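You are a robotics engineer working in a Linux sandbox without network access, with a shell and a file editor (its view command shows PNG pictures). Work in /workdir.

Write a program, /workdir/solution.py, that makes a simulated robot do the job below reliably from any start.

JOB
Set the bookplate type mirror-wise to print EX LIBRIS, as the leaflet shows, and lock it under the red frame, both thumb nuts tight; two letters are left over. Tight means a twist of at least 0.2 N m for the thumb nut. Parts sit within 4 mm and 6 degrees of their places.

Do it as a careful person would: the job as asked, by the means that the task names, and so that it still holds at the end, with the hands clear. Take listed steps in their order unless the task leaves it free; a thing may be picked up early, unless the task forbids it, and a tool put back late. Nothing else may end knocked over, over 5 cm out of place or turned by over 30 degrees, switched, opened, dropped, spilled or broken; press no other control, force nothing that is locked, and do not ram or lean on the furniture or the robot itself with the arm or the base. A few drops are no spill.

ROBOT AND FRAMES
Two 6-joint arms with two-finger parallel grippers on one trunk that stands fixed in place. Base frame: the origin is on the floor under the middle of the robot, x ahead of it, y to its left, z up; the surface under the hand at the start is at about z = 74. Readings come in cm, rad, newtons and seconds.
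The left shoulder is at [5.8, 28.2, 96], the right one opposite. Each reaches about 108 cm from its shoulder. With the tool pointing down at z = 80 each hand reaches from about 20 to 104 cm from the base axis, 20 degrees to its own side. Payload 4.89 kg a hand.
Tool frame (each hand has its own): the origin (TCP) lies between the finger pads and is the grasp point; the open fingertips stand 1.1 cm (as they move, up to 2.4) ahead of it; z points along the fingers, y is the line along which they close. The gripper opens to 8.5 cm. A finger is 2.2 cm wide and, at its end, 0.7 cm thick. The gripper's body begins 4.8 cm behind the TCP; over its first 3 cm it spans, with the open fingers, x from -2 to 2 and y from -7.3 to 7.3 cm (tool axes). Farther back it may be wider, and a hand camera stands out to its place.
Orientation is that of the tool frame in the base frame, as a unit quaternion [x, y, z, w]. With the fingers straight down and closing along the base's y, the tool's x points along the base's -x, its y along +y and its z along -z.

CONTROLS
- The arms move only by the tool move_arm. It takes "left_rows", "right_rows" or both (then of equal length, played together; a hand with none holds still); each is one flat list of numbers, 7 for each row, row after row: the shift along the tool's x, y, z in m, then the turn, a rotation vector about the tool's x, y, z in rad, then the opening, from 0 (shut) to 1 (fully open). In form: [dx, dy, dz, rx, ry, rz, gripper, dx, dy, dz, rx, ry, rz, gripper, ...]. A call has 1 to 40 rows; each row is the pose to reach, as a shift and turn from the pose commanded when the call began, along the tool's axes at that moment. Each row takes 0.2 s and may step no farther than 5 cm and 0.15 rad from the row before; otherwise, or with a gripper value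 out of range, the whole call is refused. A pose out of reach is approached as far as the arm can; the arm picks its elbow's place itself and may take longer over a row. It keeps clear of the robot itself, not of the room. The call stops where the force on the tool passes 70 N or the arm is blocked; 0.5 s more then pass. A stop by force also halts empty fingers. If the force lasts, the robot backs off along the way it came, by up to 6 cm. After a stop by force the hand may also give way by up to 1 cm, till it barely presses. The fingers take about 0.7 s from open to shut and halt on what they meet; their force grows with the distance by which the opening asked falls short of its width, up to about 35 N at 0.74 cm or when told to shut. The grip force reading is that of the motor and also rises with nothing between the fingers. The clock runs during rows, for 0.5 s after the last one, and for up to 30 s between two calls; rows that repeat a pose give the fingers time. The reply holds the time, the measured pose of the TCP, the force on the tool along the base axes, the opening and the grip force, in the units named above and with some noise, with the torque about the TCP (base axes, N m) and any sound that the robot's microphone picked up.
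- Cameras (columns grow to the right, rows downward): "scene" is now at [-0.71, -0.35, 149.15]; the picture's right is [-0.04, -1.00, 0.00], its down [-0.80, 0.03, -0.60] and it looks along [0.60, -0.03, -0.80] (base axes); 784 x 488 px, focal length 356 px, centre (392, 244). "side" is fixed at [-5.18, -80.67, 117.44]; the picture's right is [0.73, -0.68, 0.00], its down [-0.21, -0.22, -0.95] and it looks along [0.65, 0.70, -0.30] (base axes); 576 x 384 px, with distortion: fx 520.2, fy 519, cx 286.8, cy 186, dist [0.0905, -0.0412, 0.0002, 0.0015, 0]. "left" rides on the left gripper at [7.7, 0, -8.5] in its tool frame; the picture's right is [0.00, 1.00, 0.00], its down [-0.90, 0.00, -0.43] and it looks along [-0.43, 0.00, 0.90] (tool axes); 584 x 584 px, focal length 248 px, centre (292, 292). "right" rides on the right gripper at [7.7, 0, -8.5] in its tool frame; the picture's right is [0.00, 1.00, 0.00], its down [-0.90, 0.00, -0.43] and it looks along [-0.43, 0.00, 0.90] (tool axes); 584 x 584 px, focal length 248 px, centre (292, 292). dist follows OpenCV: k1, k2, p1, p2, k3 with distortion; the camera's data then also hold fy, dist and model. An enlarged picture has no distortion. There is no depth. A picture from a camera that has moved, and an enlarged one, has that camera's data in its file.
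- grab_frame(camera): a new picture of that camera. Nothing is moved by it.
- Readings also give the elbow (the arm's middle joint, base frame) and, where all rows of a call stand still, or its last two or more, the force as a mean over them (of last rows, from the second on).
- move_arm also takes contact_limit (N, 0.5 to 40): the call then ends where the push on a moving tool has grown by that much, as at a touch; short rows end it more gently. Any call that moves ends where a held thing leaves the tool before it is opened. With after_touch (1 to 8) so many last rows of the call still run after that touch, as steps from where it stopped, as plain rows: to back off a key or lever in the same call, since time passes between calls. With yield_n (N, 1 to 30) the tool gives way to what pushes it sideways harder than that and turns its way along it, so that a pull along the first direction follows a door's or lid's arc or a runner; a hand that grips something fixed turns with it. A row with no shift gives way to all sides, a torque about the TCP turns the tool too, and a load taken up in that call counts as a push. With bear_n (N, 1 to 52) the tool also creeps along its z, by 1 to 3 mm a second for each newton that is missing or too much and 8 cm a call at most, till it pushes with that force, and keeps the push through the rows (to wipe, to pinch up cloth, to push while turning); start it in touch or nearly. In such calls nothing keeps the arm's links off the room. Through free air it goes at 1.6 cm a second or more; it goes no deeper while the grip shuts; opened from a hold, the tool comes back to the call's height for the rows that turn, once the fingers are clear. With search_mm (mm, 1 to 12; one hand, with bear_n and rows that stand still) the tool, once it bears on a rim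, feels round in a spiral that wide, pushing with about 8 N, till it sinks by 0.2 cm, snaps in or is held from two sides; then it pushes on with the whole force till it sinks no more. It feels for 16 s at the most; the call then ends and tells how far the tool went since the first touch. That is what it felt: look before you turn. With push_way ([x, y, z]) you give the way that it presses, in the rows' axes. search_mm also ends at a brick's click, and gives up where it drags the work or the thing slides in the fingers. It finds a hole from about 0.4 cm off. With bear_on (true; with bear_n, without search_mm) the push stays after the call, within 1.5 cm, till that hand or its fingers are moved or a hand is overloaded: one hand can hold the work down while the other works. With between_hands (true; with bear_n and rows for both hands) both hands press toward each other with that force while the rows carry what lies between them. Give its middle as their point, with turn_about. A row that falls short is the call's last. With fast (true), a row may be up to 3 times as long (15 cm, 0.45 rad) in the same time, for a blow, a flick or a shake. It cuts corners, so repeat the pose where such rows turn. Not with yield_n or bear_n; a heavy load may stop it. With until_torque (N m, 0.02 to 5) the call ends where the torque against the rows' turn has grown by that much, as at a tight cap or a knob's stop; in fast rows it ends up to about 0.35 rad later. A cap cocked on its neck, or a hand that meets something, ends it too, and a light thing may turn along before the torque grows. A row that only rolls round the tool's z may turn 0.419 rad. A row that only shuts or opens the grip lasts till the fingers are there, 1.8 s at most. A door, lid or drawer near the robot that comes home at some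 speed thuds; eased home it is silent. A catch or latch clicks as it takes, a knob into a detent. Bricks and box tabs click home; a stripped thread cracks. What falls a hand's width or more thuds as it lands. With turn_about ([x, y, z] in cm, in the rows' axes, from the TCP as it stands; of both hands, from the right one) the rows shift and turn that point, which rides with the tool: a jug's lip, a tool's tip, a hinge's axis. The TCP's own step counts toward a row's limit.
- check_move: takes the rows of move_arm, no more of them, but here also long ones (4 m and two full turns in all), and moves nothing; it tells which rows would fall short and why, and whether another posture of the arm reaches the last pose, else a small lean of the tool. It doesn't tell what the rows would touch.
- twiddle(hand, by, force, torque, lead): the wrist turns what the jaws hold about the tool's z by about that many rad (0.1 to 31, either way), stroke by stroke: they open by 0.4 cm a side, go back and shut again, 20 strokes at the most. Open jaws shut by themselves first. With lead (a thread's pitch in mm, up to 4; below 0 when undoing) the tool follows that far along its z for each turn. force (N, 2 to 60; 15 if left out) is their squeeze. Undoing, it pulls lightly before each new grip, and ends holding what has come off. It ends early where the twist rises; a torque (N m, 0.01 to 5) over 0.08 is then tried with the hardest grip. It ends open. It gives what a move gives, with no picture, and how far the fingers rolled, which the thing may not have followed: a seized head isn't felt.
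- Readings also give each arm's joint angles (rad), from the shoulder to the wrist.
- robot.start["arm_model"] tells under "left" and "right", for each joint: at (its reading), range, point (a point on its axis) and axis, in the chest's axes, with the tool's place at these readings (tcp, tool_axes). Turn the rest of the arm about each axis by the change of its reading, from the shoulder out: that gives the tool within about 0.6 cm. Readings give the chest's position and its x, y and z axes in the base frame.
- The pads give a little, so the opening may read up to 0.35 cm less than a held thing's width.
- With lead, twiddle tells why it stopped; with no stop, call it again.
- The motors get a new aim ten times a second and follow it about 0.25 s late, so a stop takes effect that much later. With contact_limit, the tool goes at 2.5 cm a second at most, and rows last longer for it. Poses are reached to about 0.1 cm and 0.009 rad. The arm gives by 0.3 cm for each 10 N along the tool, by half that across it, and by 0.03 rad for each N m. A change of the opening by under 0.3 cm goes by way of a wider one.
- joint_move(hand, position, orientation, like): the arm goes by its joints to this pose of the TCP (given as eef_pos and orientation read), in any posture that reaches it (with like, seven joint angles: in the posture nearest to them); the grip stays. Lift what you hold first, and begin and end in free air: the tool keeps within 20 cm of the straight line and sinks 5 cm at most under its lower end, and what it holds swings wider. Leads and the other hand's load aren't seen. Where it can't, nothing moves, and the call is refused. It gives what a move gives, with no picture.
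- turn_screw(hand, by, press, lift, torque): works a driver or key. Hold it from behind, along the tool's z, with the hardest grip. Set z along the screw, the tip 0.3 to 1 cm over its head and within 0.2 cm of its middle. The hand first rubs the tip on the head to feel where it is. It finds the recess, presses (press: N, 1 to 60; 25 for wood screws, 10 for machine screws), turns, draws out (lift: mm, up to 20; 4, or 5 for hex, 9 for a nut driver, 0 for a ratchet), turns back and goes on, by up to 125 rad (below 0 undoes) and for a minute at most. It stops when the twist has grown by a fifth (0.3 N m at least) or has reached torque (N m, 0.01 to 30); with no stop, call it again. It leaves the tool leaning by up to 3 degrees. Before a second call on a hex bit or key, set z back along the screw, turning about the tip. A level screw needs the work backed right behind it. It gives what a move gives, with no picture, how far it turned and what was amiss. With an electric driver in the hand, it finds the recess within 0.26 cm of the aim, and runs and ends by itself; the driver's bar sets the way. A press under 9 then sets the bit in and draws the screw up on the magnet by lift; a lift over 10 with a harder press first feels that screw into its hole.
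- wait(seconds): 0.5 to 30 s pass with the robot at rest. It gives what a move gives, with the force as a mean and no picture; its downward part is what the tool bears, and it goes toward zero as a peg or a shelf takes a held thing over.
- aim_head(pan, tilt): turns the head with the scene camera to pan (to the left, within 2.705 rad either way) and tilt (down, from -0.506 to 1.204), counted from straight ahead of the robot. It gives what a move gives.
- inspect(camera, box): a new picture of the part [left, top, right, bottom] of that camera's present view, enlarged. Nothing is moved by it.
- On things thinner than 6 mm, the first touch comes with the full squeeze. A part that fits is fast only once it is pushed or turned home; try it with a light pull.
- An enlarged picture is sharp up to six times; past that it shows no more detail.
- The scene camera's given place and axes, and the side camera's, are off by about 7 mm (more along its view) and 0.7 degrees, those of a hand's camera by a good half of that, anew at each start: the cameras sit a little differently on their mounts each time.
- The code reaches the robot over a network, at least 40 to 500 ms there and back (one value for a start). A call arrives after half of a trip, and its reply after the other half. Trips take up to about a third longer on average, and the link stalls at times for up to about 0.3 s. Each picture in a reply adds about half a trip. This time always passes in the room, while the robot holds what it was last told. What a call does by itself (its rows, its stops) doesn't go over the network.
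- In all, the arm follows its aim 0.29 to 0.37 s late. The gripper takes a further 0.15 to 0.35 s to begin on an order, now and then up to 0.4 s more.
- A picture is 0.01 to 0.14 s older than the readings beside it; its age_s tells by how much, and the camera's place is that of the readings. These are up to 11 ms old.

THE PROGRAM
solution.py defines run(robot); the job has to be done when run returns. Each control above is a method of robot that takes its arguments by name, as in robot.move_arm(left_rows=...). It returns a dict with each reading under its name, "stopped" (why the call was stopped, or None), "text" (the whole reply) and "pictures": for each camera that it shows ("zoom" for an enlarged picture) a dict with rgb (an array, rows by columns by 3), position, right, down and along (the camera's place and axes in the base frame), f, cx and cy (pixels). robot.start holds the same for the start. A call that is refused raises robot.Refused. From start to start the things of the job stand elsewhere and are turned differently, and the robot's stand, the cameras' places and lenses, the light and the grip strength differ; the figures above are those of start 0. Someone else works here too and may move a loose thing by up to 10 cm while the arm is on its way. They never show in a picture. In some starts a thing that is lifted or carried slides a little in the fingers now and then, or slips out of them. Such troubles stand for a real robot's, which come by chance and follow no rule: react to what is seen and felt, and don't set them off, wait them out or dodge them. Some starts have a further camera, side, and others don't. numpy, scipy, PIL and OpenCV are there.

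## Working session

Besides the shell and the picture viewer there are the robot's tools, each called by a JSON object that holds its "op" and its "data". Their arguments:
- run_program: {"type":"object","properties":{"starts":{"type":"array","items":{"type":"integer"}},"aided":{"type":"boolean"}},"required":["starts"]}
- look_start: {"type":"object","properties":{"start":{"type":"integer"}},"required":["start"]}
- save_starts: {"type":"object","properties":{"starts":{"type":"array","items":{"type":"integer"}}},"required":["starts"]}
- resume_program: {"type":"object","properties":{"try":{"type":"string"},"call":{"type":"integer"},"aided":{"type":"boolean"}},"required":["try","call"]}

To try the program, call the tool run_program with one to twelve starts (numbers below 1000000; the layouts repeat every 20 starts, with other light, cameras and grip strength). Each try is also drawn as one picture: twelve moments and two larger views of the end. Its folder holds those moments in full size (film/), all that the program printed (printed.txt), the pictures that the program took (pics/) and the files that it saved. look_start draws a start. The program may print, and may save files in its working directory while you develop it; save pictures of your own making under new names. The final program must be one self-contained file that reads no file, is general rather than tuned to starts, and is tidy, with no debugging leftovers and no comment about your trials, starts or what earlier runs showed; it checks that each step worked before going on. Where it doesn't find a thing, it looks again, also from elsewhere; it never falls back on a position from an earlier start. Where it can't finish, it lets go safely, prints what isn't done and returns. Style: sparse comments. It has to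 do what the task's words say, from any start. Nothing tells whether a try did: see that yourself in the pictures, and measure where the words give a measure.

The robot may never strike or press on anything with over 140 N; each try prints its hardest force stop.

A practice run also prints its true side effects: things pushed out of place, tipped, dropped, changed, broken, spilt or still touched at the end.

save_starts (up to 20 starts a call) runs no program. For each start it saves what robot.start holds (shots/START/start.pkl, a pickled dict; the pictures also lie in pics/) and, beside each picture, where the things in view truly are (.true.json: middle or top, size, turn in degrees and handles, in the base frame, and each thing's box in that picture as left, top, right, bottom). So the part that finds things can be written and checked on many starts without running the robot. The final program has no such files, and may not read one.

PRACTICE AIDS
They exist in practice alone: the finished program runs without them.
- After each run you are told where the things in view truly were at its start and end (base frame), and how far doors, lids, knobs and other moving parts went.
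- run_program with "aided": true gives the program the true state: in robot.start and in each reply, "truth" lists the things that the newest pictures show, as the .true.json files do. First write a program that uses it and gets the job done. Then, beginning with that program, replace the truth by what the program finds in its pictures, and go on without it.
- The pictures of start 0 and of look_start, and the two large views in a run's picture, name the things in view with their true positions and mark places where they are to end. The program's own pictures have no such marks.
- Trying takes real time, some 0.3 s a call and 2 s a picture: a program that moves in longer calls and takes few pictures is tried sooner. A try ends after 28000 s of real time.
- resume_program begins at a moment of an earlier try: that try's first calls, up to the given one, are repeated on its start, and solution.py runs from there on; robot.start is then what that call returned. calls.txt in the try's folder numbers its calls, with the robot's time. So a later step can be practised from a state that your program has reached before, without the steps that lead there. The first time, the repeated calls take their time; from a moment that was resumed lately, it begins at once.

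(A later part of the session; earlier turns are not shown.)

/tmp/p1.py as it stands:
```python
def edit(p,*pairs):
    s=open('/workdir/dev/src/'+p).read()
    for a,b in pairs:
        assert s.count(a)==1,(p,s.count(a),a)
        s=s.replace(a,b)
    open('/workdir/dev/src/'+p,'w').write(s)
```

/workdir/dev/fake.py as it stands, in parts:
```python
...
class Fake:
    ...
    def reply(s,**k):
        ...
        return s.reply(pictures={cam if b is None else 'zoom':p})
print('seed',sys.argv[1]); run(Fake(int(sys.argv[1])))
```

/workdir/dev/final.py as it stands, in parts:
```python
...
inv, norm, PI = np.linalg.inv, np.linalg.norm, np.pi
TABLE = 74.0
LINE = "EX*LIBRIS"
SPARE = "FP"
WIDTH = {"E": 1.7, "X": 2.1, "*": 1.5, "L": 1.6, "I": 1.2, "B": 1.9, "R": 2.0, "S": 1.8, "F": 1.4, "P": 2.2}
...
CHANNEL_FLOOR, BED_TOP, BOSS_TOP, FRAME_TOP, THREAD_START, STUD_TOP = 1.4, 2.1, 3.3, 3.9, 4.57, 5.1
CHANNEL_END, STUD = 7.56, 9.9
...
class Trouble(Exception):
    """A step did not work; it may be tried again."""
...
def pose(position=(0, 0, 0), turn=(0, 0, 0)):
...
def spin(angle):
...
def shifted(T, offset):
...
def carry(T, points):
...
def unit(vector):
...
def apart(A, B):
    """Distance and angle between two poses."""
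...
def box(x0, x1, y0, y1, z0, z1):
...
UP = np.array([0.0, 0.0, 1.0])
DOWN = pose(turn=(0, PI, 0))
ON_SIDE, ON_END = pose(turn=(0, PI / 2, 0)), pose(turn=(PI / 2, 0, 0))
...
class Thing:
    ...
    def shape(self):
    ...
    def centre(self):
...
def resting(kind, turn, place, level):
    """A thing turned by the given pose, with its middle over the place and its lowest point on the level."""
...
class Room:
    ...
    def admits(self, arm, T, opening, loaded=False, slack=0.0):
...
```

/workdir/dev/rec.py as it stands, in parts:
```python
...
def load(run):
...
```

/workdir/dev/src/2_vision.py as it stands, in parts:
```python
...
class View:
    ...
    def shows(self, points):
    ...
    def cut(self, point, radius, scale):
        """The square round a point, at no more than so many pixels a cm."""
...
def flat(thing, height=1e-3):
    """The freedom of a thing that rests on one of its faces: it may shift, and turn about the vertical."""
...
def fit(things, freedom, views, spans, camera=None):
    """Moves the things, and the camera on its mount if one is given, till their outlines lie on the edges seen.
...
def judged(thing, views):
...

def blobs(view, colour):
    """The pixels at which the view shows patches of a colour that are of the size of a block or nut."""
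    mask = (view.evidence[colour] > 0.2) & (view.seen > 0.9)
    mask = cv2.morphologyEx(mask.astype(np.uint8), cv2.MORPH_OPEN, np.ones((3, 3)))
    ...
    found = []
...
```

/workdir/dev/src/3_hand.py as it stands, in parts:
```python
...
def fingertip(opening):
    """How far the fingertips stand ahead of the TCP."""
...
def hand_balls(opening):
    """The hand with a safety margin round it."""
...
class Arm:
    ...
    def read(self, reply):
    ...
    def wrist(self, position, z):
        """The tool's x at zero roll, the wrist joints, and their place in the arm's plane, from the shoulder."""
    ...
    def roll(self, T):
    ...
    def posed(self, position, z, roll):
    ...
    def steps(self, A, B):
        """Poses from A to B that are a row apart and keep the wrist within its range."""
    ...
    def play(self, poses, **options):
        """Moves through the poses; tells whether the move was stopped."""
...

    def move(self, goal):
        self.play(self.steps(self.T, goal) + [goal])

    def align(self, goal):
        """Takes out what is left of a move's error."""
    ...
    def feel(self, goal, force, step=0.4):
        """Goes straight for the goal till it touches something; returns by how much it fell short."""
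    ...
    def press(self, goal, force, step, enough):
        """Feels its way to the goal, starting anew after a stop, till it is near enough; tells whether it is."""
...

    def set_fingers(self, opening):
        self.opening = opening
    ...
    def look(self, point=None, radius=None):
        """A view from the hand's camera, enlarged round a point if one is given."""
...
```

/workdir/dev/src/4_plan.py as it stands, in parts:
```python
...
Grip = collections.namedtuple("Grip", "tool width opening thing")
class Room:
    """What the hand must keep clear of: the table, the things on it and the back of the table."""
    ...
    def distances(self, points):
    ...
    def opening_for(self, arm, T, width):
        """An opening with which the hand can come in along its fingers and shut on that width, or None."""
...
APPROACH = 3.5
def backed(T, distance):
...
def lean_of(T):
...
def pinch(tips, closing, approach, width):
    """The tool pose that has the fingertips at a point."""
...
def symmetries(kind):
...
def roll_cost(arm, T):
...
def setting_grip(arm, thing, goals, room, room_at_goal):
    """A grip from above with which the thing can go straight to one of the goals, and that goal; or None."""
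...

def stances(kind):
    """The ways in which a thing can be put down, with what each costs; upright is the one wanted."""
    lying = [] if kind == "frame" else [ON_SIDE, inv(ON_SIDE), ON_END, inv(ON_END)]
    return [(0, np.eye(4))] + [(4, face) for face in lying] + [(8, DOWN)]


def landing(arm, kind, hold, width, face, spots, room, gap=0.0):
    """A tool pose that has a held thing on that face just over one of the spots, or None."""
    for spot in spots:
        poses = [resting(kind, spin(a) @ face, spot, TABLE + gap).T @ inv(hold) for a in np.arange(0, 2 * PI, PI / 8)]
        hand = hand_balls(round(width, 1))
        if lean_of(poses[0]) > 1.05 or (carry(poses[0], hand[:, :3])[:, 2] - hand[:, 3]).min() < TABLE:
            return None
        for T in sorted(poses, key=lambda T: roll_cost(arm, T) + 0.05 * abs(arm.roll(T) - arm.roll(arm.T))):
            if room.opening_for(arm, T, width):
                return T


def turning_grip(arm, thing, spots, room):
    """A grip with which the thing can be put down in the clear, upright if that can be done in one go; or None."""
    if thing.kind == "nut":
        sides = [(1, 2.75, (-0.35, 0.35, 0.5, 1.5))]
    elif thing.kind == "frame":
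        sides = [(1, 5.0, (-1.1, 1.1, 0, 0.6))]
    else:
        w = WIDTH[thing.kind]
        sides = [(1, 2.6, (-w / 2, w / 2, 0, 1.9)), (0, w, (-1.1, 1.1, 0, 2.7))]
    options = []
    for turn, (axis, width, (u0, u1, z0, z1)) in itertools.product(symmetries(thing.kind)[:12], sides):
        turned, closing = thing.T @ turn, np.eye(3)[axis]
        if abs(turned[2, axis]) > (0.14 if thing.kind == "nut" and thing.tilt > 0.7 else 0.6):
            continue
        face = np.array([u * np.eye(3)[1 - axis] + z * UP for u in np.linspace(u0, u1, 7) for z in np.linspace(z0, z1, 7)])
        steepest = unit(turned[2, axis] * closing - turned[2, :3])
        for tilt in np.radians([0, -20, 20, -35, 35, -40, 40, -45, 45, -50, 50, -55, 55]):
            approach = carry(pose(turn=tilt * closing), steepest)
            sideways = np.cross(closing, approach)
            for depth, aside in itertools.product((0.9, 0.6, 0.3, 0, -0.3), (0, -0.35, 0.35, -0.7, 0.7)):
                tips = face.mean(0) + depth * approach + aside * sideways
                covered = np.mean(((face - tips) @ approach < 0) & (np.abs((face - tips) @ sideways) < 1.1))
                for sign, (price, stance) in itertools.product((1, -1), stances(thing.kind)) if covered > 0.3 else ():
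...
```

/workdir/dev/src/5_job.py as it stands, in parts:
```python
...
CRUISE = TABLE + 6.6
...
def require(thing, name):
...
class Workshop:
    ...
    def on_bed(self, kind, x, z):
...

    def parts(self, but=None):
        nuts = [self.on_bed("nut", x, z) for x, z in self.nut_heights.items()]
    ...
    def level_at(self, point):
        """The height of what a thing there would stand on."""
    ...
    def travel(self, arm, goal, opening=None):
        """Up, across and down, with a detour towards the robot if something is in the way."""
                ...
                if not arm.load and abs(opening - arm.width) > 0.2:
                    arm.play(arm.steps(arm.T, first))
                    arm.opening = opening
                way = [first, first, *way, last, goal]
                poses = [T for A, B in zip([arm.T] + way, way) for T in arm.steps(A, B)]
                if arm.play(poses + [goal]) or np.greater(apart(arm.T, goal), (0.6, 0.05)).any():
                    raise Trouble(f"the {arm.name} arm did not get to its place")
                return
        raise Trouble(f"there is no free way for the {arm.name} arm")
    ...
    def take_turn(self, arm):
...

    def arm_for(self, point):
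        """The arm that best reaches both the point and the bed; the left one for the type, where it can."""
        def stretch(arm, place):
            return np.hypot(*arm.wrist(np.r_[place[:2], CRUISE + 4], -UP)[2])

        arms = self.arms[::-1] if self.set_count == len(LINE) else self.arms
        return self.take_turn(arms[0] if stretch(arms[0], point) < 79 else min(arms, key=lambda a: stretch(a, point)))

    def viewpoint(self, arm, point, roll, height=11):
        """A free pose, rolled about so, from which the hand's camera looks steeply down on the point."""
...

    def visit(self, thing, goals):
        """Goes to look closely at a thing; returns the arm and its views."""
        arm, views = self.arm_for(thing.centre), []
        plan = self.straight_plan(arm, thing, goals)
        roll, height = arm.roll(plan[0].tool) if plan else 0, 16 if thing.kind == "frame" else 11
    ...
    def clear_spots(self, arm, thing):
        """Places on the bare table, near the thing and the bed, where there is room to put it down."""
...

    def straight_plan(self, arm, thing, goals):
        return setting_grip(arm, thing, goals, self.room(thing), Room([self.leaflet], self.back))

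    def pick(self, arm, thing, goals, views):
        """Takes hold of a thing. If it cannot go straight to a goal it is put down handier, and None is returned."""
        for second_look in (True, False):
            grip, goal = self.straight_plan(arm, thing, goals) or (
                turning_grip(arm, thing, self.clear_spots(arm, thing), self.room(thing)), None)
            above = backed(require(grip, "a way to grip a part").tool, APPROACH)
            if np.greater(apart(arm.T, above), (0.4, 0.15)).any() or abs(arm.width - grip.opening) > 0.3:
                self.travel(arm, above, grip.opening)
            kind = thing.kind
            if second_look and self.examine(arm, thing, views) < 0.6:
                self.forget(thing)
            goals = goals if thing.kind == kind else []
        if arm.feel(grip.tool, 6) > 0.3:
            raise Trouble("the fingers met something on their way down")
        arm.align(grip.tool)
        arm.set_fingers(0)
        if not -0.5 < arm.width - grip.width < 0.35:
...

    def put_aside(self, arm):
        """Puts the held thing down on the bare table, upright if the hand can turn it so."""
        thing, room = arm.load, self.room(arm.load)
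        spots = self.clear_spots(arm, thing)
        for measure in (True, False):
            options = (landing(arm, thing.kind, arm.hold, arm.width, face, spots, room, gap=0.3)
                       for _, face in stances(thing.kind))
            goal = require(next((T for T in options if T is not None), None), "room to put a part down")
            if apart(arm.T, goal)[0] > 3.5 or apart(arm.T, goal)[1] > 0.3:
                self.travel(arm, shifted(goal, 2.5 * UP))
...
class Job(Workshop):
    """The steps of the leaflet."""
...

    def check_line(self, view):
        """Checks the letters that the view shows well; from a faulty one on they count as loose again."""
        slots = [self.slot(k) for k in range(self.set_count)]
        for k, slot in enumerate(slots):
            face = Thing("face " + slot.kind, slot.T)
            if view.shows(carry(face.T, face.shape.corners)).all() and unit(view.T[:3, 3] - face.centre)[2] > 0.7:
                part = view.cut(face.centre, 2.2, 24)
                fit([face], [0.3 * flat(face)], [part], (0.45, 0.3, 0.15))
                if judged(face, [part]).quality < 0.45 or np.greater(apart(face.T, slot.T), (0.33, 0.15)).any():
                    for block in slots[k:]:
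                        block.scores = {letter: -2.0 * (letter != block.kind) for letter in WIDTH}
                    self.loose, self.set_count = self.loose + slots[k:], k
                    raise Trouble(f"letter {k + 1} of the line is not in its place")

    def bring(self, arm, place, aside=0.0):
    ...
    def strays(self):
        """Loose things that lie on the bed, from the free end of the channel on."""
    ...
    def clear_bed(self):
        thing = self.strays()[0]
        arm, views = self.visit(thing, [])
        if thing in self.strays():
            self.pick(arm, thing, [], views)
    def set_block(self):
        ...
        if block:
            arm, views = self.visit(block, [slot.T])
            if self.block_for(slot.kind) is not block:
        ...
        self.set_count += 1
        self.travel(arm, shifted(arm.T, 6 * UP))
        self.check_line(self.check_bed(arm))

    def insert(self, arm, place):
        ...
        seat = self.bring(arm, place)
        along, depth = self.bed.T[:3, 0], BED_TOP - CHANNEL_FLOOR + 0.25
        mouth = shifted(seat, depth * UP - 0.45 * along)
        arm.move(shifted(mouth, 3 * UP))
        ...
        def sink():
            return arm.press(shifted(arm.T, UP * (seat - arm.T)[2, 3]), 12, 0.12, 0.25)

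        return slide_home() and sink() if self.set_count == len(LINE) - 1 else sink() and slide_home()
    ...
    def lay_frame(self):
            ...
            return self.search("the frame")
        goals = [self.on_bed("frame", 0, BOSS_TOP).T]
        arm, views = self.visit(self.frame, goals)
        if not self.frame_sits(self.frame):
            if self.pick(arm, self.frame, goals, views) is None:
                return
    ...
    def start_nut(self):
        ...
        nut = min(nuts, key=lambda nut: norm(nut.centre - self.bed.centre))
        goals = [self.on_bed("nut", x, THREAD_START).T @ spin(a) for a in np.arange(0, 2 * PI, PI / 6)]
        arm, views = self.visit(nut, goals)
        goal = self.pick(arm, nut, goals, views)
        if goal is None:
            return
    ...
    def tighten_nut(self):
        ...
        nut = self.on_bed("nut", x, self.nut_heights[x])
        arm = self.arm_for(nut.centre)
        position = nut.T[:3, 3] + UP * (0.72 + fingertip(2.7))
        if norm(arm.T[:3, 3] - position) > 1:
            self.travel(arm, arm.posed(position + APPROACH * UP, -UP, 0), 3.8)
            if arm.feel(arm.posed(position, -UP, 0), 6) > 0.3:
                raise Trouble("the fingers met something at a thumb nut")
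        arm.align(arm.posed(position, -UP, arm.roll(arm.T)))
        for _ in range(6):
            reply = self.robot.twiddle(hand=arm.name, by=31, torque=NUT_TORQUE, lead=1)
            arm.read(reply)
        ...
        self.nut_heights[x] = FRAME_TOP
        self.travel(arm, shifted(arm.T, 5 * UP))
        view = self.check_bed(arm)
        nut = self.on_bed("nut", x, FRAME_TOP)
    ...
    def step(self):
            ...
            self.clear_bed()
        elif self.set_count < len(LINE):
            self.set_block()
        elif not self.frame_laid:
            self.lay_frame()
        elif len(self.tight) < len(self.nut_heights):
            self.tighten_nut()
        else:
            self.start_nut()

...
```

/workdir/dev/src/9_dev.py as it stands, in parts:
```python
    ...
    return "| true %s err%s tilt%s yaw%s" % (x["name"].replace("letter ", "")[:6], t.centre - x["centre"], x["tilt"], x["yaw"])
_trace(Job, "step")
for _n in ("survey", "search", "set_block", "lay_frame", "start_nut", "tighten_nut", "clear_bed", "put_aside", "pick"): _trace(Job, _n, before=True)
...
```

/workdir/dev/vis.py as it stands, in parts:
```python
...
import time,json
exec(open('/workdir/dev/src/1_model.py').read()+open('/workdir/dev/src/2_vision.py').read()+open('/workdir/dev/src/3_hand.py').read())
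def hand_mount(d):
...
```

View /workdir/shots/6/pics/000_scene.png

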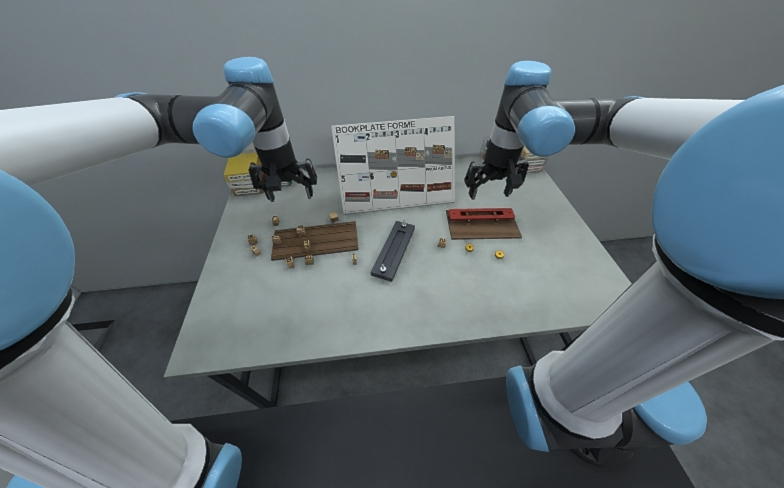

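```bash
cd /workdir; cp -r dev/src /tmp/src_bak1
cat > /tmp/e.py <<'E'
exec(open('/tmp/p1.py').read())
s=open('/workdir/dev/src/4_plan.py').read()
i=s.index('def stances(kind):')
s=s[:i]+'''def stances(kind):
    """The ways in which a thing can be put down, with what each costs; upright is the one wanted."""
    lying = [] if kind == "frame" else [ON_SIDE, inv(ON_SIDE), ON_END, inv(ON_END)]
    return [(0, np.eye(4))] + [(5, face) for face in lying] + [(10, DOWN)]


def landings(arm, kind, hold, width, face, spots, room, gap=0.0):
    """Tool poses that have a held thing on that face just over one of the spots."""
    hand = hand_balls(round(width, 1))
    for spot in spots:
        first = resting(kind, face, spot, TABLE + gap).T @ inv(hold)
        if lean_of(first) > 1.05 or (carry(first, hand[:, :3])[:, 2] - hand[:, 3]).min() < TABLE:
            return
        poses = [pose(spot, a * UP) @ shifted(first, -spot) for a in np.arange(0, 2 * PI, PI / 8)]
        poses.sort(key=lambda T: roll_cost(arm, T) + 0.05 * abs(arm.roll(T) - arm.roll(arm.T)))
        yield from (T for T in poses if room.opening_for(arm, T, width))


def handles(kind):
    """Boxes by which a thing can be held, each with the axis along which the fingers close and a cost."""
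    if kind == "nut":
        return [(box(-0.35, 0.35, -1.38, 1.38, 0.5, 1.5), 1, 0)]
    if kind == "frame":
        return [(box(-1.1, 1.1, -2.5, 2.5, 0, 0.6), 1, 0)]
    w = WIDTH[kind] / 2
    return [(box(-w, w, -1.3, 1.3, 0, 1.9), 1, 0), (box(-w, w, -1.1, 1.1, 0, 2.7), 0, 0.3),
            (box(0.3 - w, w - 0.3, -0.8, 0.8, 0, 2.9), 2, 1)]


def pinches(thing, wanted):
    """Ways to hold a thing that keep the fingers off the table, as it lies and in one of the wanted stances."""
    offsets = np.array(list(itertools.product(np.arange(-0.9, 1.25, 0.15), np.arange(-1.2, 1.3, 0.3))))
    on_rim = thing.kind == "nut" and abs(thing.T[2, 2]) < 0.7
    turns = symmetries("nut")[:12] if thing.kind == "nut" else [np.eye(4)]
    for turn, ((middle, half), axis, extra) in itertools.product(turns, handles(thing.kind)):
        turned, closing = thing.T @ turn, np.eye(3)[axis]
        if abs(turned[2, axis]) > (0.14 if on_rim else 0.6):
            continue
        face = np.array(list(itertools.product(*(np.linspace(-h, h, 9) if k != axis else [0] for k, h in enumerate(half)))))
        steepest = unit(turned[2, axis] * closing - turned[2, :3])
        for tilt in np.radians([0, -20, 20, -35, 35, -40, 40, -45, 45, -50, 50, -55, 55]):
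            approach = carry(pose(turn=tilt * closing), steepest)
            sideways = np.cross(closing, approach)
            tips = middle[:3, 3] + offsets @ [approach, sideways]
            covered = ((face @ approach < offsets[:, :1]) & (np.abs(face @ sideways - offsets[:, 1:]) < 1.1)).mean(1)
            costs = extra + 0.1 * np.abs(offsets[:, 1]) - 1.5 * covered + 10 * np.maximum(0.35 - covered, 0)
            for price, stance in wanted:
                ups = np.array([turned[2, :3], stance[2, :3]]).T
                leans = np.arccos(np.clip(-approach @ ups, -1, 1))
                height = (tips @ ups - 1.1 * np.abs(sideways @ ups) - (thing.shape.corners @ ups).min(0)).min(1)
                for k in np.flatnonzero((covered > 0.2) & (height > 0.11) & (leans.max() < 1)):
                    yield (price + costs[k] + leans @ leans, turned, tips[k], closing, approach, 2 * half[axis], stance)


def turning_grip(arm, thing, spots, room, wanted):
    """The grip with which the thing is best put down in the clear in one of the wanted stances, or None."""
    best, limit = None, np.inf
    for cost, turned, tips, closing, approach, width, stance in sorted(pinches(thing, wanted), key=lambda p: p[0]):
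        if cost >= limit:
            break
        for G in (pinch(tips, closing, approach, width), pinch(tips, -closing, approach, width)):
            T = turned @ G
            total = cost + 0.5 * roll_cost(arm, T)
            opening = total < limit and room.opening_for(arm, T, width)
            if opening and next(landings(arm, thing.kind, inv(G), width, stance, spots, room), None) is not None:
                best, limit = Grip(T, width, opening, turned), total
    return best

'''
open('/workdir/dev/src/4_plan.py','w').write(s)

edit('3_hand.py',
('''    def move(self, goal):
        self.play(self.steps(self.T, goal) + [goal])
''','''    def move(self, *goals):
        """Moves by way of the goals and settles at the last; tells whether the move was stopped."""
        return self.play([T for A, B in zip((self.T, *goals), goals) for T in self.steps(A, B)] + [goals[-1]])
'''),
('''    def set_fingers(''','''    def rock(self, way):
        """Bears down lightly while going to and fro, which frees a part that is caught on an edge."""
        self.play([shifted(self.T, share * way) for share in (0, 0, 1, 1, 0, -1, -1, 0, 1, 1, 0, -1, -1, 0, 0)], bear_n=4)

    def set_fingers('''))

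edit('5_job.py',
('''                    arm.play(arm.steps(arm.T, first))
                    arm.opening = opening
                way = [first, first, *way, last, goal]
                poses = [T for A, B in zip([arm.T] + way, way) for T in arm.steps(A, B)]
                if arm.play(poses + [goal]) or np.greater(apart(arm.T, goal), (0.6, 0.05)).any():
                    raise''','''                    arm.play(arm.steps(arm.T, first))
                    arm.opening = opening
                stopped = arm.move(first, first, *way, last)
                if not stopped and np.greater(apart(arm.T, goal), (0.3, 0.02)).any():
                    stopped = arm.move(goal)
                if stopped or np.greater(apart(arm.T, goal), (0.6, 0.05)).any():
                    raise'''),
('''    def arm_for(self, point):
        """The arm that best reaches both the point and the bed; the left one for the type, where it can."""
        def stretch(arm, place):
            return np.hypot(*arm.wrist(np.r_[place[:2], CRUISE + 4], -UP)[2])

        arms = self.arms[::-1] if self.set_count == len(LINE) else self.arms
        return self.take_turn(arms[0] if stretch(arms[0], point) < 79 else min(arms, key=lambda a: stretch(a, point)))
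''','''    def arm_for(self, thing, goals):
        """The arm that reaches the thing and, if it can be, its goal; the left one for the type, where both do."""
        def stretch(arm):
            return [max(np.hypot(*arm.wrist(np.r_[T[:2, 3], CRUISE + 4], -UP)[2]), 79.5) for T in [thing.T] + goals[:1]]

        return min(self.arms[::-1] if self.set_count == len(LINE) else self.arms, key=stretch)
'''),
('''    def parts(self, but=None):''','''    def goals_for(self, kind):
        """The poses in which the next thing of this kind is to be put on the bed."""
        if kind == "frame":
            return [self.on_bed(kind, 0, BOSS_TOP).T]
        if kind == "nut":
            return [self.on_bed(kind, x, THREAD_START).T @ spin(a)
                    for x in (STUD, -STUD) if x not in self.nut_heights for a in np.arange(12) * PI / 6][:12]
        return [self.slot(k).T for k in range(self.set_count, len(LINE)) if LINE[k] == kind][:1]

    def parts(self, but=None):'''),
('''    def visit(self, thing, goals):
        """Goes to look closely at a thing; returns the arm and its views."""
        arm, views = self.arm_for(thing.centre), []
''','''    def visit(self, thing):
        """Goes to look closely at a thing; returns the arm and its views."""
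        goals = self.goals_for(thing.kind)
        arm, views = self.take_turn(self.arm_for(thing, goals)), []
'''),
('''    def straight_plan(self, arm, thing, goals):
        return setting_grip(arm, thing, goals, self.room(thing), Room([self.leaflet], self.back))
''','''    def straight_plan(self, arm, thing, goals):
        return setting_grip(arm, thing, goals, self.room(thing), Room([self.leaflet], self.back))

    def turning_plan(self, arm, thing):
        grip = turning_grip(arm, thing, self.clear_spots(arm, thing), self.room(thing), stances(thing.kind))
        return grip and (grip, None)

    def move_away(self, thing):
        arm, views = self.visit(thing)
        self.pick(arm, thing, [], views)

    def make_room(self, thing):
        """Moves away the nearest neighbour that can be gripped; the letters that are left over stay where they are."""
        for other in sorted(self.loose, key=lambda other: norm(other.centre - thing.centre)):
            near = other is not thing and norm(other.centre - thing.centre) < thing.shape.radius + 4
            if near and other.kind not in SPARE and self.turning_plan(self.arm_for(other, []), other):
                return self.move_away(other)
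        raise Trouble("there is no way to grip a part")
'''),
('''        """Takes hold of a thing. If it cannot go straight to a goal it is put down handier, and None is returned."""
        for second_look in (True, False):
            grip, goal = self.straight_plan(arm, thing, goals) or (
                turning_grip(arm, thing, self.clear_spots(arm, thing), self.room(thing)), None)
            above = backed(require(grip, "a way to grip a part").tool, APPROACH)
''','''        """Takes hold of a thing and returns its goal. If it cannot go straight there, it is only made handier."""
        for second_look in (True, False):
            plan = self.straight_plan(arm, thing, goals) or self.turning_plan(arm, thing)
            if not plan:
                return self.make_room(thing)
            grip, goal = plan
            above = backed(grip.tool, APPROACH)
'''),
('''    def put_aside(self, arm):
        """Puts the held thing down on the bare table, upright if the hand can turn it so."""
        thing, room = arm.load, self.room(arm.load)
        spots = self.clear_spots(arm, thing)
        for measure in (True, False):
            options = (landing(arm, thing.kind, arm.hold, arm.width, face, spots, room, gap=0.3)
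                       for _, face in stances(thing.kind))
            goal = require(next((T for T in options if T is not None), None), "room to put a part down")
            if''','''    def landing(self, arm, spots, gap=0.3):
        """Where to put the held thing: upright if the hand can turn it so, and ready for the next grip."""
        kind, room, goals = arm.load.kind, self.room(arm.load), self.goals_for(arm.load.kind)

        def ready(T):
            thing = Thing(kind, shifted(T @ arm.hold, -gap * UP))
            taker = self.arm_for(thing, goals)
            if thing.tilt > 0.1:
                return turning_grip(taker, thing, spots, room, stances(kind)[:1 if thing.tilt < 3 else -1])
            return not goals or setting_grip(taker, thing, goals, room, Room([self.leaflet], self.back))

        for _, face in stances(kind):
            poses = list(itertools.islice(landings(arm, kind, arm.hold, arm.width, face, spots, room, gap), 48))
            if poses:
                return next(filter(ready, poses), poses[0])
        raise Trouble("there is no room to put a part down")

    def put_aside(self, arm):
        """Puts the held thing down on the bare table."""
        spots = self.clear_spots(arm, arm.load)
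        for measure in (True, False):
            goal = self.landing(arm, spots)
            if'''),
# line check
('''    def check_line(self, view):
        """Checks the letters that the view shows well; from a faulty one on they count as loose again."""
        slots = [self.slot(k) for k in range(self.set_count)]
        for k, slot in enumerate(slots):
            face = Thing("face " + slot.kind, slot.T)
            if view.shows(carry(face.T, face.shape.corners)).all() and unit(view.T[:3, 3] - face.centre)[2] > 0.7:
                part = view.cut(face.centre, 2.2, 24)
                fit([face], [0.3 * flat(face)], [part], (0.45, 0.3, 0.15))
                if judged(face, [part]).quality < 0.45 or np.greater(apart(face.T, slot.T), (0.33, 0.15)).any():
                    for block in slots[k:]:
                        block.scores = {letter: -2.0 * (letter != block.kind) for letter in WIDTH}
                    self.loose, self.set_count = self.loose + slots[k:], k
                    raise Trouble(f"letter {k + 1} of the line is not in its place")
''','''    def check_line(self, arm):
        """Checks the letters, a doubtful one also from close by; from a faulty one on they count as loose again."""
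        slots = [self.slot(k) for k in range(self.set_count)]
        first, last = slots[0].centre, slots[-1].centre
        view = arm.look((first + last) / 2, norm(last - first) / 2 + 3)
        for k, slot in enumerate(slots):
            if looks_wrong(slot, view):
                self.travel(arm, self.viewpoint(arm, slot.centre, arm.roll(arm.T), height=12))
                if looks_wrong(slot, arm.look(slot.centre, 3.5)):
                    for block in slots[k:]:
                        block.scores = {letter: -2.0 * (letter != block.kind) for letter in WIDTH}
                    self.loose, self.set_count = self.loose + slots[k:], k
                    raise Trouble(f"letter {k + 1} of the line is not in its place")
'''),
('''        arm, views = self.visit(thing, [])
        if thing in self.strays():''','''        arm, views = self.visit(thing)
        if thing in self.strays():'''),
("self.visit(block, [slot.T])","self.visit(block)"),
('''        self.travel(arm, shifted(arm.T, 6 * UP))
        self.check_line(self.check_bed(arm))
''','''        if self.set_count < len(LINE):
            self.travel(arm, shifted(arm.T, 6 * UP))
        else:
            crosswise = arm.roll(arm.T) - np.copysign(PI / 2, arm.roll(arm.T))
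            self.travel(arm, self.viewpoint(arm, self.bed.centre, crosswise, height=14))
        self.check_bed(arm)
        self.check_line(arm)
'''),
('''        along, depth = self.bed.T[:3, 0], BED_TOP - CHANNEL_FLOOR + 0.25
''','''        along, across, depth = self.bed.T[:3, 0], self.bed.T[:3, 1], BED_TOP - CHANNEL_FLOOR + 0.25
'''),
('''            return arm.press(shifted(arm.T, UP * (seat - arm.T)[2, 3]), 12, 0.12, 0.25)
''','''            floor = shifted(arm.T, UP * (seat - arm.T)[2, 3])
            if arm.feel(floor, 12, 0.12) > 0.2:
                arm.rock(0.12 * across)
            return (arm.T - seat)[2, 3] < 0.25
'''),
('''        goals = [self.on_bed("frame", 0, BOSS_TOP).T]
        arm, views = self.visit(self.frame, goals)
''','''        arm, views = self.visit(self.frame)
'''),
("self.pick(arm, self.frame, goals, views)",'self.pick(arm, self.frame, self.goals_for("frame"), views)'),
('''        goals = [self.on_bed("nut", x, THREAD_START).T @ spin(a) for a in np.arange(0, 2 * PI, PI / 6)]
        arm, views = self.visit(nut, goals)
        goal = self.pick(arm, nut, goals, views)
''','''        arm, views = self.visit(nut)
        goal = self.pick(arm, nut, self.goals_for("nut"), views)
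'''),
('''        arm = self.arm_for(nut.centre)
        position = nut.T[:3, 3] + UP * (0.72 + fingertip(2.7))
        if norm(arm.T[:3, 3] - position) > 1:
            self.travel(arm, arm.posed(position + APPROACH * UP, -UP, 0), 3.8)
            if arm.feel(arm.posed(position, -UP, 0), 6) > 0.3:
                raise Trouble("the fingers met something at a thumb nut")
        arm.align(arm.posed(position, -UP, arm.roll(arm.T)))
        for _ in range(6):
            reply''','''        arm = self.take_turn(self.arm_for(nut, []))
        position = carry(self.bed.T, (x, 0, FRAME_TOP + 0.62 + fingertip(2.7)))
        if norm((arm.T[:3, 3] - position)[:2]) > 0.4:
            self.travel(arm, arm.posed(position + APPROACH * UP, -UP, 0), 3.8)
        if arm.feel(arm.posed(position, -UP, arm.roll(arm.T)), 6) > 0.3:
            raise Trouble("the fingers met something at a thumb nut")
        for _ in range(6):
            arm.align(arm.posed(position, -UP, arm.roll(arm.T)))
            reply'''),
("        self.travel(arm, shifted(arm.T, 5 * UP))\n        view = self.check_bed(arm)","        self.travel(arm, shifted(arm.T, 6 * UP))\n        view = self.check_bed(arm)"),
)
edit('2_vision.py',('''def blobs(view, colour):''','''def looks_wrong(block, view):
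    """Whether the view has a good sight of a place in the line and does not show that block there."""
    face = Thing("face " + block.kind, block.T)
    if not view.shows(carry(face.T, face.shape.corners)).all() or unit(view.T[:3, 3] - face.centre)[2] < 0.7:
        return False
    part = view.cut(face.centre, 2.2, 24)
    fit([face], [0.3 * flat(face)], [part], (0.45, 0.3, 0.15))
    return judged(face, [part]).quality < 0.45 or np.greater(apart(face.T, block.T), (0.33, 0.15)).any()


def blobs(view, colour):'''))
E
python /tmp/e.py; dev/build.sh
cat > dev/mc.py <<'E'
# planner-only monte carlo: no pictures
import sys,os
src=open('/workdir/dev/fake.py').read().rsplit("print('seed'",1)[0]; exec(src)
seed0,count=int(sys.argv[1]),int(sys.argv[2]); MODE=os.environ.get('MODE','any')
class J(Job):
    def examine(s,arm,thing,views): views.append(0); return .9
    def regard_load(s,arm):
        arm.hold=arm.hold@pose(rng.normal(0,.03,3)*(np.abs(arm.hold[1,:3])<.7), arm.hold[1,:3]*rng.normal(0,.02)); arm.load.T=arm.T@arm.hold
    def check_bed(s,arm): pass
    def check_line(s,arm): pass
    def put_aside(s,arm):
        t=arm.load; Job.put_aside(s,arm); t.T=resting(t.kind,t.T,t.centre,74).T; s.hops.append('%d'%round(np.degrees(t.tilt)))
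def overlaps(t,room):
    g=np.array(list(itertools.product(*[np.linspace(-1,1,5)]*3))); T,h=t.shape.boxes[0]
    return room.distances(carry(t.T@T,g*h)+(0,0,.04)).min()<.02
F={}
for seed in range(seed0,seed0+count):
    lay=seed%20; rng=np.random.default_rng(seed)
    if lay not in F: F[lay]=Fake(lay)
    f=copy.deepcopy(F[lay]); j=J(f); j.hops=[]
    j.leaflet=f.th[0]; j.back=j.leaflet.T[0,3]+14.5; j.front=j.back-66; j.bed=Thing('bed',f.bed.T if f.bed.T[1,0]<0 else f.bed.T@spin(PI)); j.frame=f.frame
    j.board,j.rest=[[t for t in f.th if t.kind==k][0] for k in('board','rest')]; j.surveyed=True
    j.loose=[t for t in f.small if t.kind!='frame']
    for t in j.loose: t.scores={l:-2.*(l!=t.kind) for l in WIDTH}; t.quality=.9
    k=int(rng.integers(10))
    for l in LINE[:k]:
        t=[t for t in j.loose if t.kind==l][0]; j.loose.remove(t); f.small.remove(t)
    j.set_count=k
    if k==9: j.bed=Thing('forme',j.bed.T); f.small.remove(j.frame); j.frame=None
    t=[t for t in j.loose if t.kind==(LINE[k] if k<9 else 'nut')][0]
    if k==9 or k==4:
        o=[u for u in j.loose if u.kind==t.kind and u is not t]
        for u in o: j.loose.remove(u); f.small.remove(u)
    room=j.room(t); p0=t.centre
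    for _ in range(5000):
        R=spin(rng.uniform(0,7))@([np.eye(4),ON_SIDE,inv(ON_SIDE),ON_END,inv(ON_END),DOWN][rng.integers(6)])
        p=p0+rng.uniform()*(j.bed.centre-p0)*rng.integers(2)+rng.uniform(-8,8,3)
        if not j.front+5<p[0]<j.back-4: continue
        lev=j.level_at(p); t.T=resting(t.kind,R,p,lev).T
        if overlaps(t,room) or abs(carry(inv(j.leaflet.T),t.centre)[0])<21 and p[0]>j.leaflet.T[0,3]: continue
        d=room.distances(carry(t.T,t.shape.corners)[carry(t.T,t.shape.corners)[:,2]<lev+.3]+(0,0,.5)).min()
        if MODE=='any' or d<.45: break
    for a in j.arms: f.T[a.name]=a.home; a.read(f.reply())
    desc='%d %s %s lev%.1f tilt%d'%(seed,t.kind,t.centre[:2],lev-74,round(np.degrees(t.tilt))); t0=time.time(); res='LOOP'
    for _ in range(7):
        try: j.step()
        except (Trouble,f.Refused) as e: res='FAIL '+str(e); break
        if j.set_count>k or j.nut_heights: res='ok'; break
    print(desc,res,j.hops,'%.0fs'%(time.time()-t0),flush=True)
E
export OMP_NUM_THREADS=1 OPENBLAS_NUM_THREADS=1; (timeout 500 python dev/mc.py 1000 80 > /tmp/mc1.txt 2>&1 & MODE=near timeout 500 python dev/mc.py 2000 80 > /tmp/mc2.txt 2>&1; wait); cat /tmp/mc1.txt | head -30; wc -l /tmp/mc?.txt; grep -hv " ok " /tmp/mc?.txt
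```

```text
1567 dev/final.py
Traceback (most recent call last):
  File "/workdir/dev/mc.py", line 46, in <module>
    try: j.step()
         ~~~~~~^^
  File "<string>", line 1604, in g
  File "<string>", line 1529, in step
  File "<string>", line 1604, in g
  File "<string>", line 1406, in set_block
  File "<string>", line 1604, in g
  File "<string>", line 1279, in pick
  File "<string>", line 1609, in g
  File "<string>", line 1646, in <lambda>
KeyError: 'last'
 13 /tmp/mc1.txt
 13 /tmp/mc2.txt
 26 total
Traceback (most recent call last):
  File "/workdir/dev/mc.py", line 46, in <module>
    try: j.step()
         ~~~~~~^^
  File "<string>", line 1604, in g
  File "<string>", line 1529, in step
  File "<string>", line 1604, in g
  File "<string>", line 1406, in set_block
  File "<string>", line 1604, in g
  File "<string>", line 1279, in pick
  File "<string>", line 1609, in g
  File "<string>", line 1646, in <lambda>
KeyError: 'last'
Traceback (most recent call last):
  File "/workdir/dev/mc.py", line 46, in <module>
    try: j.step()
         ~~~~~~^^
  File "<string>", line 1604, in g
  File "<string>", line 1529, in step
  File "<string>", line 1604, in g
  File "<string>", line 1406, in set_block
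  File "<string>", line 1604, in g
  File "<string>", line 1279, in pick
  File "<string>", line 1609, in g
  File "<string>", line 1646, in <lambda>
KeyError: 'last'
```

```bash
cd /workdir; sed -i 's/j=J(f);/j=J(_Proxy(f));/' dev/mc.py; sed -i 's/^_trace(Job, "step")/_trace(Job, "step")\n_trace(Arm, "rock", lambda s, r, way: note("rock", s.T[:3, 3], _ST["last"][s.name + "_force"]))/' dev/src/9_dev.py
export OMP_NUM_THREADS=1 OPENBLAS_NUM_THREADS=1; (timeout 500 python dev/mc.py 1000 80 > /tmp/mc1.txt 2>&1 & MODE=near timeout 500 python dev/mc.py 2000 80 > /tmp/mc2.txt 2>&1; wait); cat /tmp/mc1.txt | head -30; wc -l /tmp/mc?.txt; grep -hv " ok " /tmp/mc?.txt
```

```text
1000 * [52.46 10.46] lev0.0 tilt90 ok ['1'] 1s
1001 nut [ 56.52 -26.33] lev0.0 tilt90 ok ['0'] 4s
1002 R [51.1  -4.84] lev0.0 tilt90 ok ['1'] 1s
Traceback (most recent call last):
  File "/workdir/dev/mc.py", line 22, in <module>
    j.board,j.rest=[[t for t in f.th if t.kind==k][0] for k in('board','rest')]; j.surveyed=True
                    ~~~~~~~~~~~~~~~~~~~~~~~~~~~~~~^^^
IndexError: list index out of range
  8 /tmp/mc1.txt
  8 /tmp/mc2.txt
 16 total
Traceback (most recent call last):
  File "/workdir/dev/mc.py", line 22, in <module>
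    j.board,j.rest=[[t for t in f.th if t.kind==k][0] for k in('board','rest')]; j.surveyed=True
                    ~~~~~~~~~~~~~~~~~~~~~~~~~~~~~~^^^
IndexError: list index out of range
Traceback (most recent call last):
  File "/workdir/dev/mc.py", line 22, in <module>
    j.board,j.rest=[[t for t in f.th if t.kind==k][0] for k in('board','rest')]; j.surveyed=True
                    ~~~~~~~~~~~~~~~~~~~~~~~~~~~~~~^^^
IndexError: list index out of range
```

```bash
cd /workdir; python - <<'E'
import json,glob
for lay in range(20):
    T={}
    for f in sorted(glob.glob(f'/workdir/shots/{lay}/pics/*.true.json')):
        j=json.load(open(f))
        for t in (j if isinstance(j,list) else j['things']): T[t['name']]=t
    print(lay,[(k,v['centre']) for k,v in T.items() if 'board' in k or 'letter f' in k or 'letter p' in k], 'nonspare on board:',[k for k,v in T.items() if 'block' in k and v['foot_top_z'][0]>74.5])
E
sed -i "s/\[\[t for t in f.th if t.kind==k\]\[0\] for k in('board','rest')\]/[next((t for t in f.th if t.kind==k),None) for k in('board','rest')]/" dev/mc.py
export OMP_NUM_THREADS=1 OPENBLAS_NUM_THREADS=1; (timeout 500 python dev/mc.py 1000 120 > /tmp/mc1.txt 2>&1 & MODE=near timeout 500 python dev/mc.py 2000 120 > /tmp/mc2.txt 2>&1; wait); cat /tmp/mc1.txt | head -30; wc -l /tmp/mc?.txt; grep -hv " ok " /tmp/mc?.txt
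```

```text
0 [('letter f block', [58.0, 19.3, 76.2]), ('letter p block', [65.0, 21.6, 76.2]), ('type board', [61.5, 17.0, 74.5])] nonspare on board: ['letter s block', 'letter f block', 'letter p block']
1 [('letter f block', [68.0, 29.3, 76.2]), ('letter p block', [75.0, 31.6, 76.2]), ('type board', [71.5, 27.0, 74.5])] nonspare on board: ['letter f block', 'letter p block']
2 [('letter p block', [71.1, 20.5, 76.2]), ('letter f block', [64.2, 18.0, 76.2]), ('type board', [67.8, 15.8, 74.5])] nonspare on board: ['letter p block', 'letter f block']
3 [('letter p block', [65.0, 31.6, 76.2]), ('letter f block', [58.0, 29.3, 76.2])] nonspare on board: ['letter p block', 'letter f block']
4 [('letter f block', [58.0, 24.3, 76.2]), ('letter p block', [65.0, 26.6, 76.2]), ('type board', [61.5, 22.0, 74.5])] nonspare on board: ['letter f block', 'letter p block']
5 [('letter p block', [65.0, 26.6, 76.2]), ('letter f block', [58.0, 24.3, 76.2]), ('type board', [61.5, 22.0, 74.5])] nonspare on board: ['letter p block', 'letter f block']
6 [('letter f block', [63.7, 19.3, 76.2]), ('letter p block', [70.6, 21.9, 76.2]), ('type board', [67.3, 17.2, 74.5])] nonspare on board: ['letter f block', 'letter p block']
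7 [('letter f block', [73.0, 29.3, 76.2]), ('type board', [76.5, 27.0, 74.5])] nonspare on board: ['letter f block']
8 [('letter f block', [63.0, 39.3, 76.2]), ('type board', [66.5, 37.0, 74.5])] nonspare on board: ['letter f block']
9 [('letter f block', [68.0, 19.3, 76.2]), ('letter p block', [75.0, 21.6, 76.2]), ('type board', [71.5, 17.0, 74.5])] nonspare on board: ['star block', 'letter f block', 'letter p block']
10 [('letter f block', [58.0, 19.3, 76.2]), ('letter p block', [65.0, 21.6, 76.2])] nonspare on board: ['letter f block', 'letter p block']
11 [('letter f block', [58.0, 39.3, 76.2]), ('letter p block', [65.0, 41.6, 76.2]), ('type board', [61.5, 37.0, 74.5])] nonspare on board: ['letter f block', 'letter p block']
12 [('letter f block', [68.0, 24.3, 76.2]), ('letter p block', [75.0, 26.6, 76.2]), ('type board', [71.5, 22.0, 74.5])] nonspare on board: ['letter f block', 'letter p block']
13 [('letter f block', [65.0, 30.1, 76.2]), ('letter p block', [71.9, 32.6, 76.2])] nonspare on board: ['letter f block', 'letter p block']
14 [('letter p block', [64.1, 32.6, 76.2]), ('type board', [60.8, 27.9, 74.5]), ('letter f block', [57.2, 30.1, 76.2])] nonspare on board: ['letter p block', 'letter f block']
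15 [('letter p block', [65.0, 31.6, 76.2]), ('letter f block', [58.0, 29.3, 76.2]), ('type board', [61.5, 27.0, 74.5])] nonspare on board: ['letter p block', 'letter f block']
16 [('letter f block', [63.0, 24.3, 76.2]), ('letter p block', [70.0, 26.6, 76.2]), ('type board', [66.5, 22.0, 74.5])] nonspare on board: ['letter f block', 'letter p block']
17 [('letter p block', [64.2, 27.3, 76.2]), ('letter f block', [57.3, 25.0, 76.2]), ('type board', [60.8, 22.7, 74.5])] nonspare on board: ['letter b block', 'letter p block', 'letter f block']
18 [('letter f block', [63.0, 34.3, 76.2]), ('type board', [66.5, 32.0, 74.5])] nonspare on board: ['letter f block']
19 [('letter f block', [73.0, 34.3, 76.2]), ('type board', [76.5, 32.0, 74.5]), ('letter p block', [80.0, 36.6, 76.2])] nonspare on board: ['letter f block', 'letter p block']
1000 * [52.46 10.46] lev0.0 tilt90 ok ['1'] 1s
1001 nut [ 56.52 -26.33] lev0.0 tilt90 ok ['0'] 4s
1002 R [51.1  -4.84] lev0.0 tilt90 ok ['1'] 1s
1003 * [43.67  6.05] lev0.0 tilt90 ok ['1'] 1s
1004 I [55.27  1.14] lev0.0 tilt90 ok ['0'] 1s
1005 I [53.06 15.33] lev0.0 tilt0 ok [] 0s
1006 B [51.52 28.66] lev0.0 tilt90 ok ['1'] 1s
1007 E [78.76  8.96] lev0.0 tilt90 ok ['1'] 2s
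1008 L [72.52 15.66] lev0.0 tilt90 ok ['0'] 1s
1009 I [86.28 25.28] lev0.0 tilt0 ok [] 0s
1010 R [51.28 42.54] lev0.0 tilt0 ok [] 0s
1011 * [43.61 14.02] lev0.0 tilt90 ok ['1'] 1s
1012 I [84.   31.14] lev0.0 tilt90 ok ['87', '0'] 2s
1013 X [64.71 17.33] lev0.0 tilt90 ok ['1'] 1s
1014 B [47.48 17.43] lev0.0 tilt90 ok ['0'] 2s
1015 B [44.99 14.05] lev0.0 tilt90 ok ['0'] 2s
1016 R [41.64 30.34] lev0.0 tilt90 ok ['88', '0'] 4s
1017 nut [61.2  -7.83] lev0.0 tilt180 ok ['91', '1'] 6s
1018 S [80.77 22.1 ] lev0.0 tilt90 ok ['90', '1'] 4s
1019 L [89.61 31.11] lev0.0 tilt90 ok ['90', '1'] 4s
1020 S [60.46 -0.85] lev0.0 tilt90 ok ['2'] 2s
1021 X [55.89 -1.66] lev0.0 tilt90 ok ['1'] 2s
1022 S [57.43 10.48] lev0.0 tilt0 ok [] 0s
1023 * [46.18  6.39] lev0.0 tilt90 ok ['1'] 1s
1024 B [52.47 25.64] lev0.0 tilt180 ok ['89', '1'] 3s
1025 I [51.29  5.98] lev0.0 tilt90 ok ['1'] 2s
1026 R [62.03  0.98] lev0.0 tilt90 ok ['90', '0'] 3s
1027 R [96.19 37.97] lev0.0 tilt0 ok [] 0s
1028 B [53.54 19.47] lev0.0 tilt90 ok ['0'] 2s
1029 B [59.39 17.7 ] lev0.0 tilt180 ok ['90', '0'] 3s
  120 /tmp/mc1.txt
  120 /tmp/mc2.txt
  240 total
1037 L [51.17 45.59] lev0.0 tilt90 FAIL there is no free way for the left arm [] 10s
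1088 E [83.15 33.65] lev0.0 tilt90 FAIL there is no free way for the left arm [] 0s
1116 * [55.46 -2.79] lev0.0 tilt180 FAIL there is no free way for the left arm [] 1s
2061 * [67.37 -3.78] lev0.0 tilt90 FAIL there is no free way for the left arm ['91'] 2s
2096 nut [44.06 -7.31] lev0.0 tilt90 FAIL there is no way to grip a part [] 2s
```

```bash
cd /workdir; export OMP_NUM_THREADS=1 OPENBLAS_NUM_THREADS=1
python - <<'E'
s=open('dev/mc.py').read()
s=s.replace("    def check_bed(s,arm): pass","""    def travel(s,arm,goal,opening=None):
        try: Job.travel(s,arm,goal,opening)
        except Trouble:
            if count==1:
                room=s.room(arm.load); op=arm.width if arm.load else opening or arm.width
                for n,T in (('from',arm.T),('to',goal)): print(n,T[:3,3],T[:3,2],'roll %.2f'%arm.roll(T),arm.wrist(T[:3,3],T[:3,2])[2],room.admits(arm,T,op,True,.3),[room.admits(arm,shifted(T,h*UP),op,True,.3) for h in (2,4,6,9)])
                print([(round(arm.roll(T),2),np.round(arm.wrist(T[:3,3],T[:3,2])[2],1).tolist()) for T in arm.steps(arm.T,goal)])
                print('leaflet',s.leaflet.T[:3,3],s.back,arm.load)
            raise
    def check_bed(s,arm): pass""")
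open('dev/mc.py','w').write(s)
E
for s in 1037 1088 1116; do python dev/mc.py $s 1; done; MODE=near python dev/mc.py 2061 1; cat /tmp/fake/2061/dev.txt
```

```text
from [50.46 46.64 76.38] [ 0.46 -0.68 -0.57] roll -1.05 (np.float64(28.011448374597656), np.float64(-1.6709826477983523)) True [np.True_, np.True_, np.True_, np.True_]
to [39.01 21.88 79.5 ] [ 0.53  0.22 -0.82] roll -0.77 (np.float64(20.4653937249297), np.float64(-0.8038444659772113)) True [np.True_, np.True_, np.True_, np.True_]
[(np.float64(-1.04), [25.9, -1.7]), (np.float64(-1.02), [23.8, -1.7]), (np.float64(-1.01), [21.8, -1.8]), (np.float64(-1.0), [20.0, -1.9]), (np.float64(-0.98), [18.2, -2.1]), (np.float64(-0.97), [16.6, -2.3]), (np.float64(-0.96), [15.2, -2.5]), (np.float64(-0.94), [14.1, -2.8]), (np.float64(-0.93), [13.2, -3.0]), (np.float64(-0.92), [12.5, -3.1]), (np.float64(-0.9), [12.2, -3.2]), (np.float64(-0.89), [12.2, -3.3]), (np.float64(-0.88), [12.4, -3.3]), (np.float64(-0.86), [12.9, -3.2]), (np.float64(-0.85), [13.6, -3.0]), (np.float64(-0.84), [14.5, -2.8]), (np.float64(-0.82), [15.5, -2.5]), (np.float64(-0.81), [16.7, -2.1]), (np.float64(-0.79), [17.9, -1.7]), (np.float64(-0.78), [19.1, -1.3]), (np.float64(-0.77), [20.5, -0.8])]
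leaflet [ 76.6 -12.   74. ] 91.10000000000005 <__main__.Thing object at 0x7f73267a4440>
1037 L [51.17 45.59] lev0.0 tilt90 FAIL there is no free way for the left arm [] 5s
from [ 42.  56. 112.] [ 0.  0. -1.] roll 0.73 (np.float64(26.227613777338412), np.float64(40.19999999999999)) True [np.True_, np.True_, np.True_, np.True_]
to [86.37 37.07 85.  ] [ 0.  0. -1.] roll -0.71 (np.float64(69.39662513467371), np.float64(13.200000000000003)) False [np.False_, np.False_, np.False_, np.True_]
[(np.float64(0.63), [28.7, 38.4]), (np.float64(0.53), [31.3, 36.6]), (np.float64(0.44), [34.0, 34.8]), (np.float64(0.34), [36.8, 33.0]), (np.float64(0.25), [39.6, 31.2]), (np.float64(0.15), [42.4, 29.4]), (np.float64(0.06), [45.3, 27.6]), (np.float64(-0.04), [48.3, 25.8]), (np.float64(-0.14), [51.2, 24.0]), (np.float64(-0.23), [54.2, 22.2]), (np.float64(-0.33), [57.2, 20.4]), (np.float64(-0.42), [60.2, 18.6]), (np.float64(-0.52), [63.3, 16.8]), (np.float64(-0.61), [66.3, 15.0]), (np.float64(-0.71), [69.4, 13.2])]
leaflet [79.   8.8 74. ] 93.50000000000006 None
1088 E [83.15 33.65] lev0.0 tilt90 FAIL there is no free way for the left arm [] 0s
from [59.5  -5.17 85.  ] [ 0. -0. -1.] roll -0.00 (np.float64(60.05739528195498), np.float64(13.200000000000001)) True [np.True_, np.True_, np.True_, np.True_]
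to [60.02 -3.73 79.08] [-0.75  0.15 -0.64] roll -0.16 (np.float64(79.93796388553064), np.float64(6.195161835623955)) True [np.True_, np.False_, np.False_, np.False_]
[(np.float64(-0.02), [62.2, 13.3]), (np.float64(-0.04), [64.6, 13.2]), (np.float64(-0.06), [67.2, 12.8]), (np.float64(-0.08), [69.9, 12.1]), (np.float64(-0.1), [72.6, 11.0]), (np.float64(-0.12), [75.3, 9.6]), (np.float64(-0.14), [77.7, 8.0]), (np.float64(-0.16), [79.9, 6.2])]
leaflet [81.4 -8.  74. ] 95.90000000000006 None
1116 * [55.46 -2.79] lev0.0 tilt180 FAIL there is no free way for the left arm [] 1s
from [58.74 -4.9  85.  ] [ 0. -0. -1.] roll 0.00 (np.float64(59.294182213742694), np.float64(13.2)) True [np.True_, np.True_, np.True_, np.True_]
to [58.48 -4.06 78.8 ] [-0.71  0.29 -0.64] roll -0.07 (np.float64(80.10042335010105), np.float64(5.997977897795393)) True [np.True_, np.False_, np.False_, np.False_]
[(np.float64(-0.01), [61.6, 13.3]), (np.float64(-0.02), [64.1, 13.2]), (np.float64(-0.03), [66.9, 12.8]), (np.float64(-0.03), [69.7, 12.0]), (np.float64(-0.04), [72.6, 10.9]), (np.float64(-0.05), [75.3, 9.5]), (np.float64(-0.06), [77.9, 7.9]), (np.float64(-0.07), [80.1, 6.0])]
leaflet [86.2 -2.4 74. ] 100.70000000000007 None
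2061 * [67.37 -3.78] lev0.0 tilt90 FAIL there is no free way for the left arm ['91'] 3s
   0  > set_block #0
   7   > pick #2 l *@[67.37 -3.78 75.28] tilt90 yaw150.2 q0.90  
  16    feel6 short 0.00 [ 0. -0.  0.] F [0, 0, 0] 
  16    align [ 0. -0.  0.] 0.00
  17    > put_aside #7 l
  25     feel4 short -0.00 [ 0. -0.  0.] F [0, 0, 0] 
  28     feel3 short 0.00 [ 0. -0.  0.] F [0, 0, 0] 
  30  > set_block #13
  33   > pick #14 l *@[54.71 -2.5  75.28] tilt91 yaw67.5 q0.90  
  33  TROUBLE there is no free way for the left arm
```

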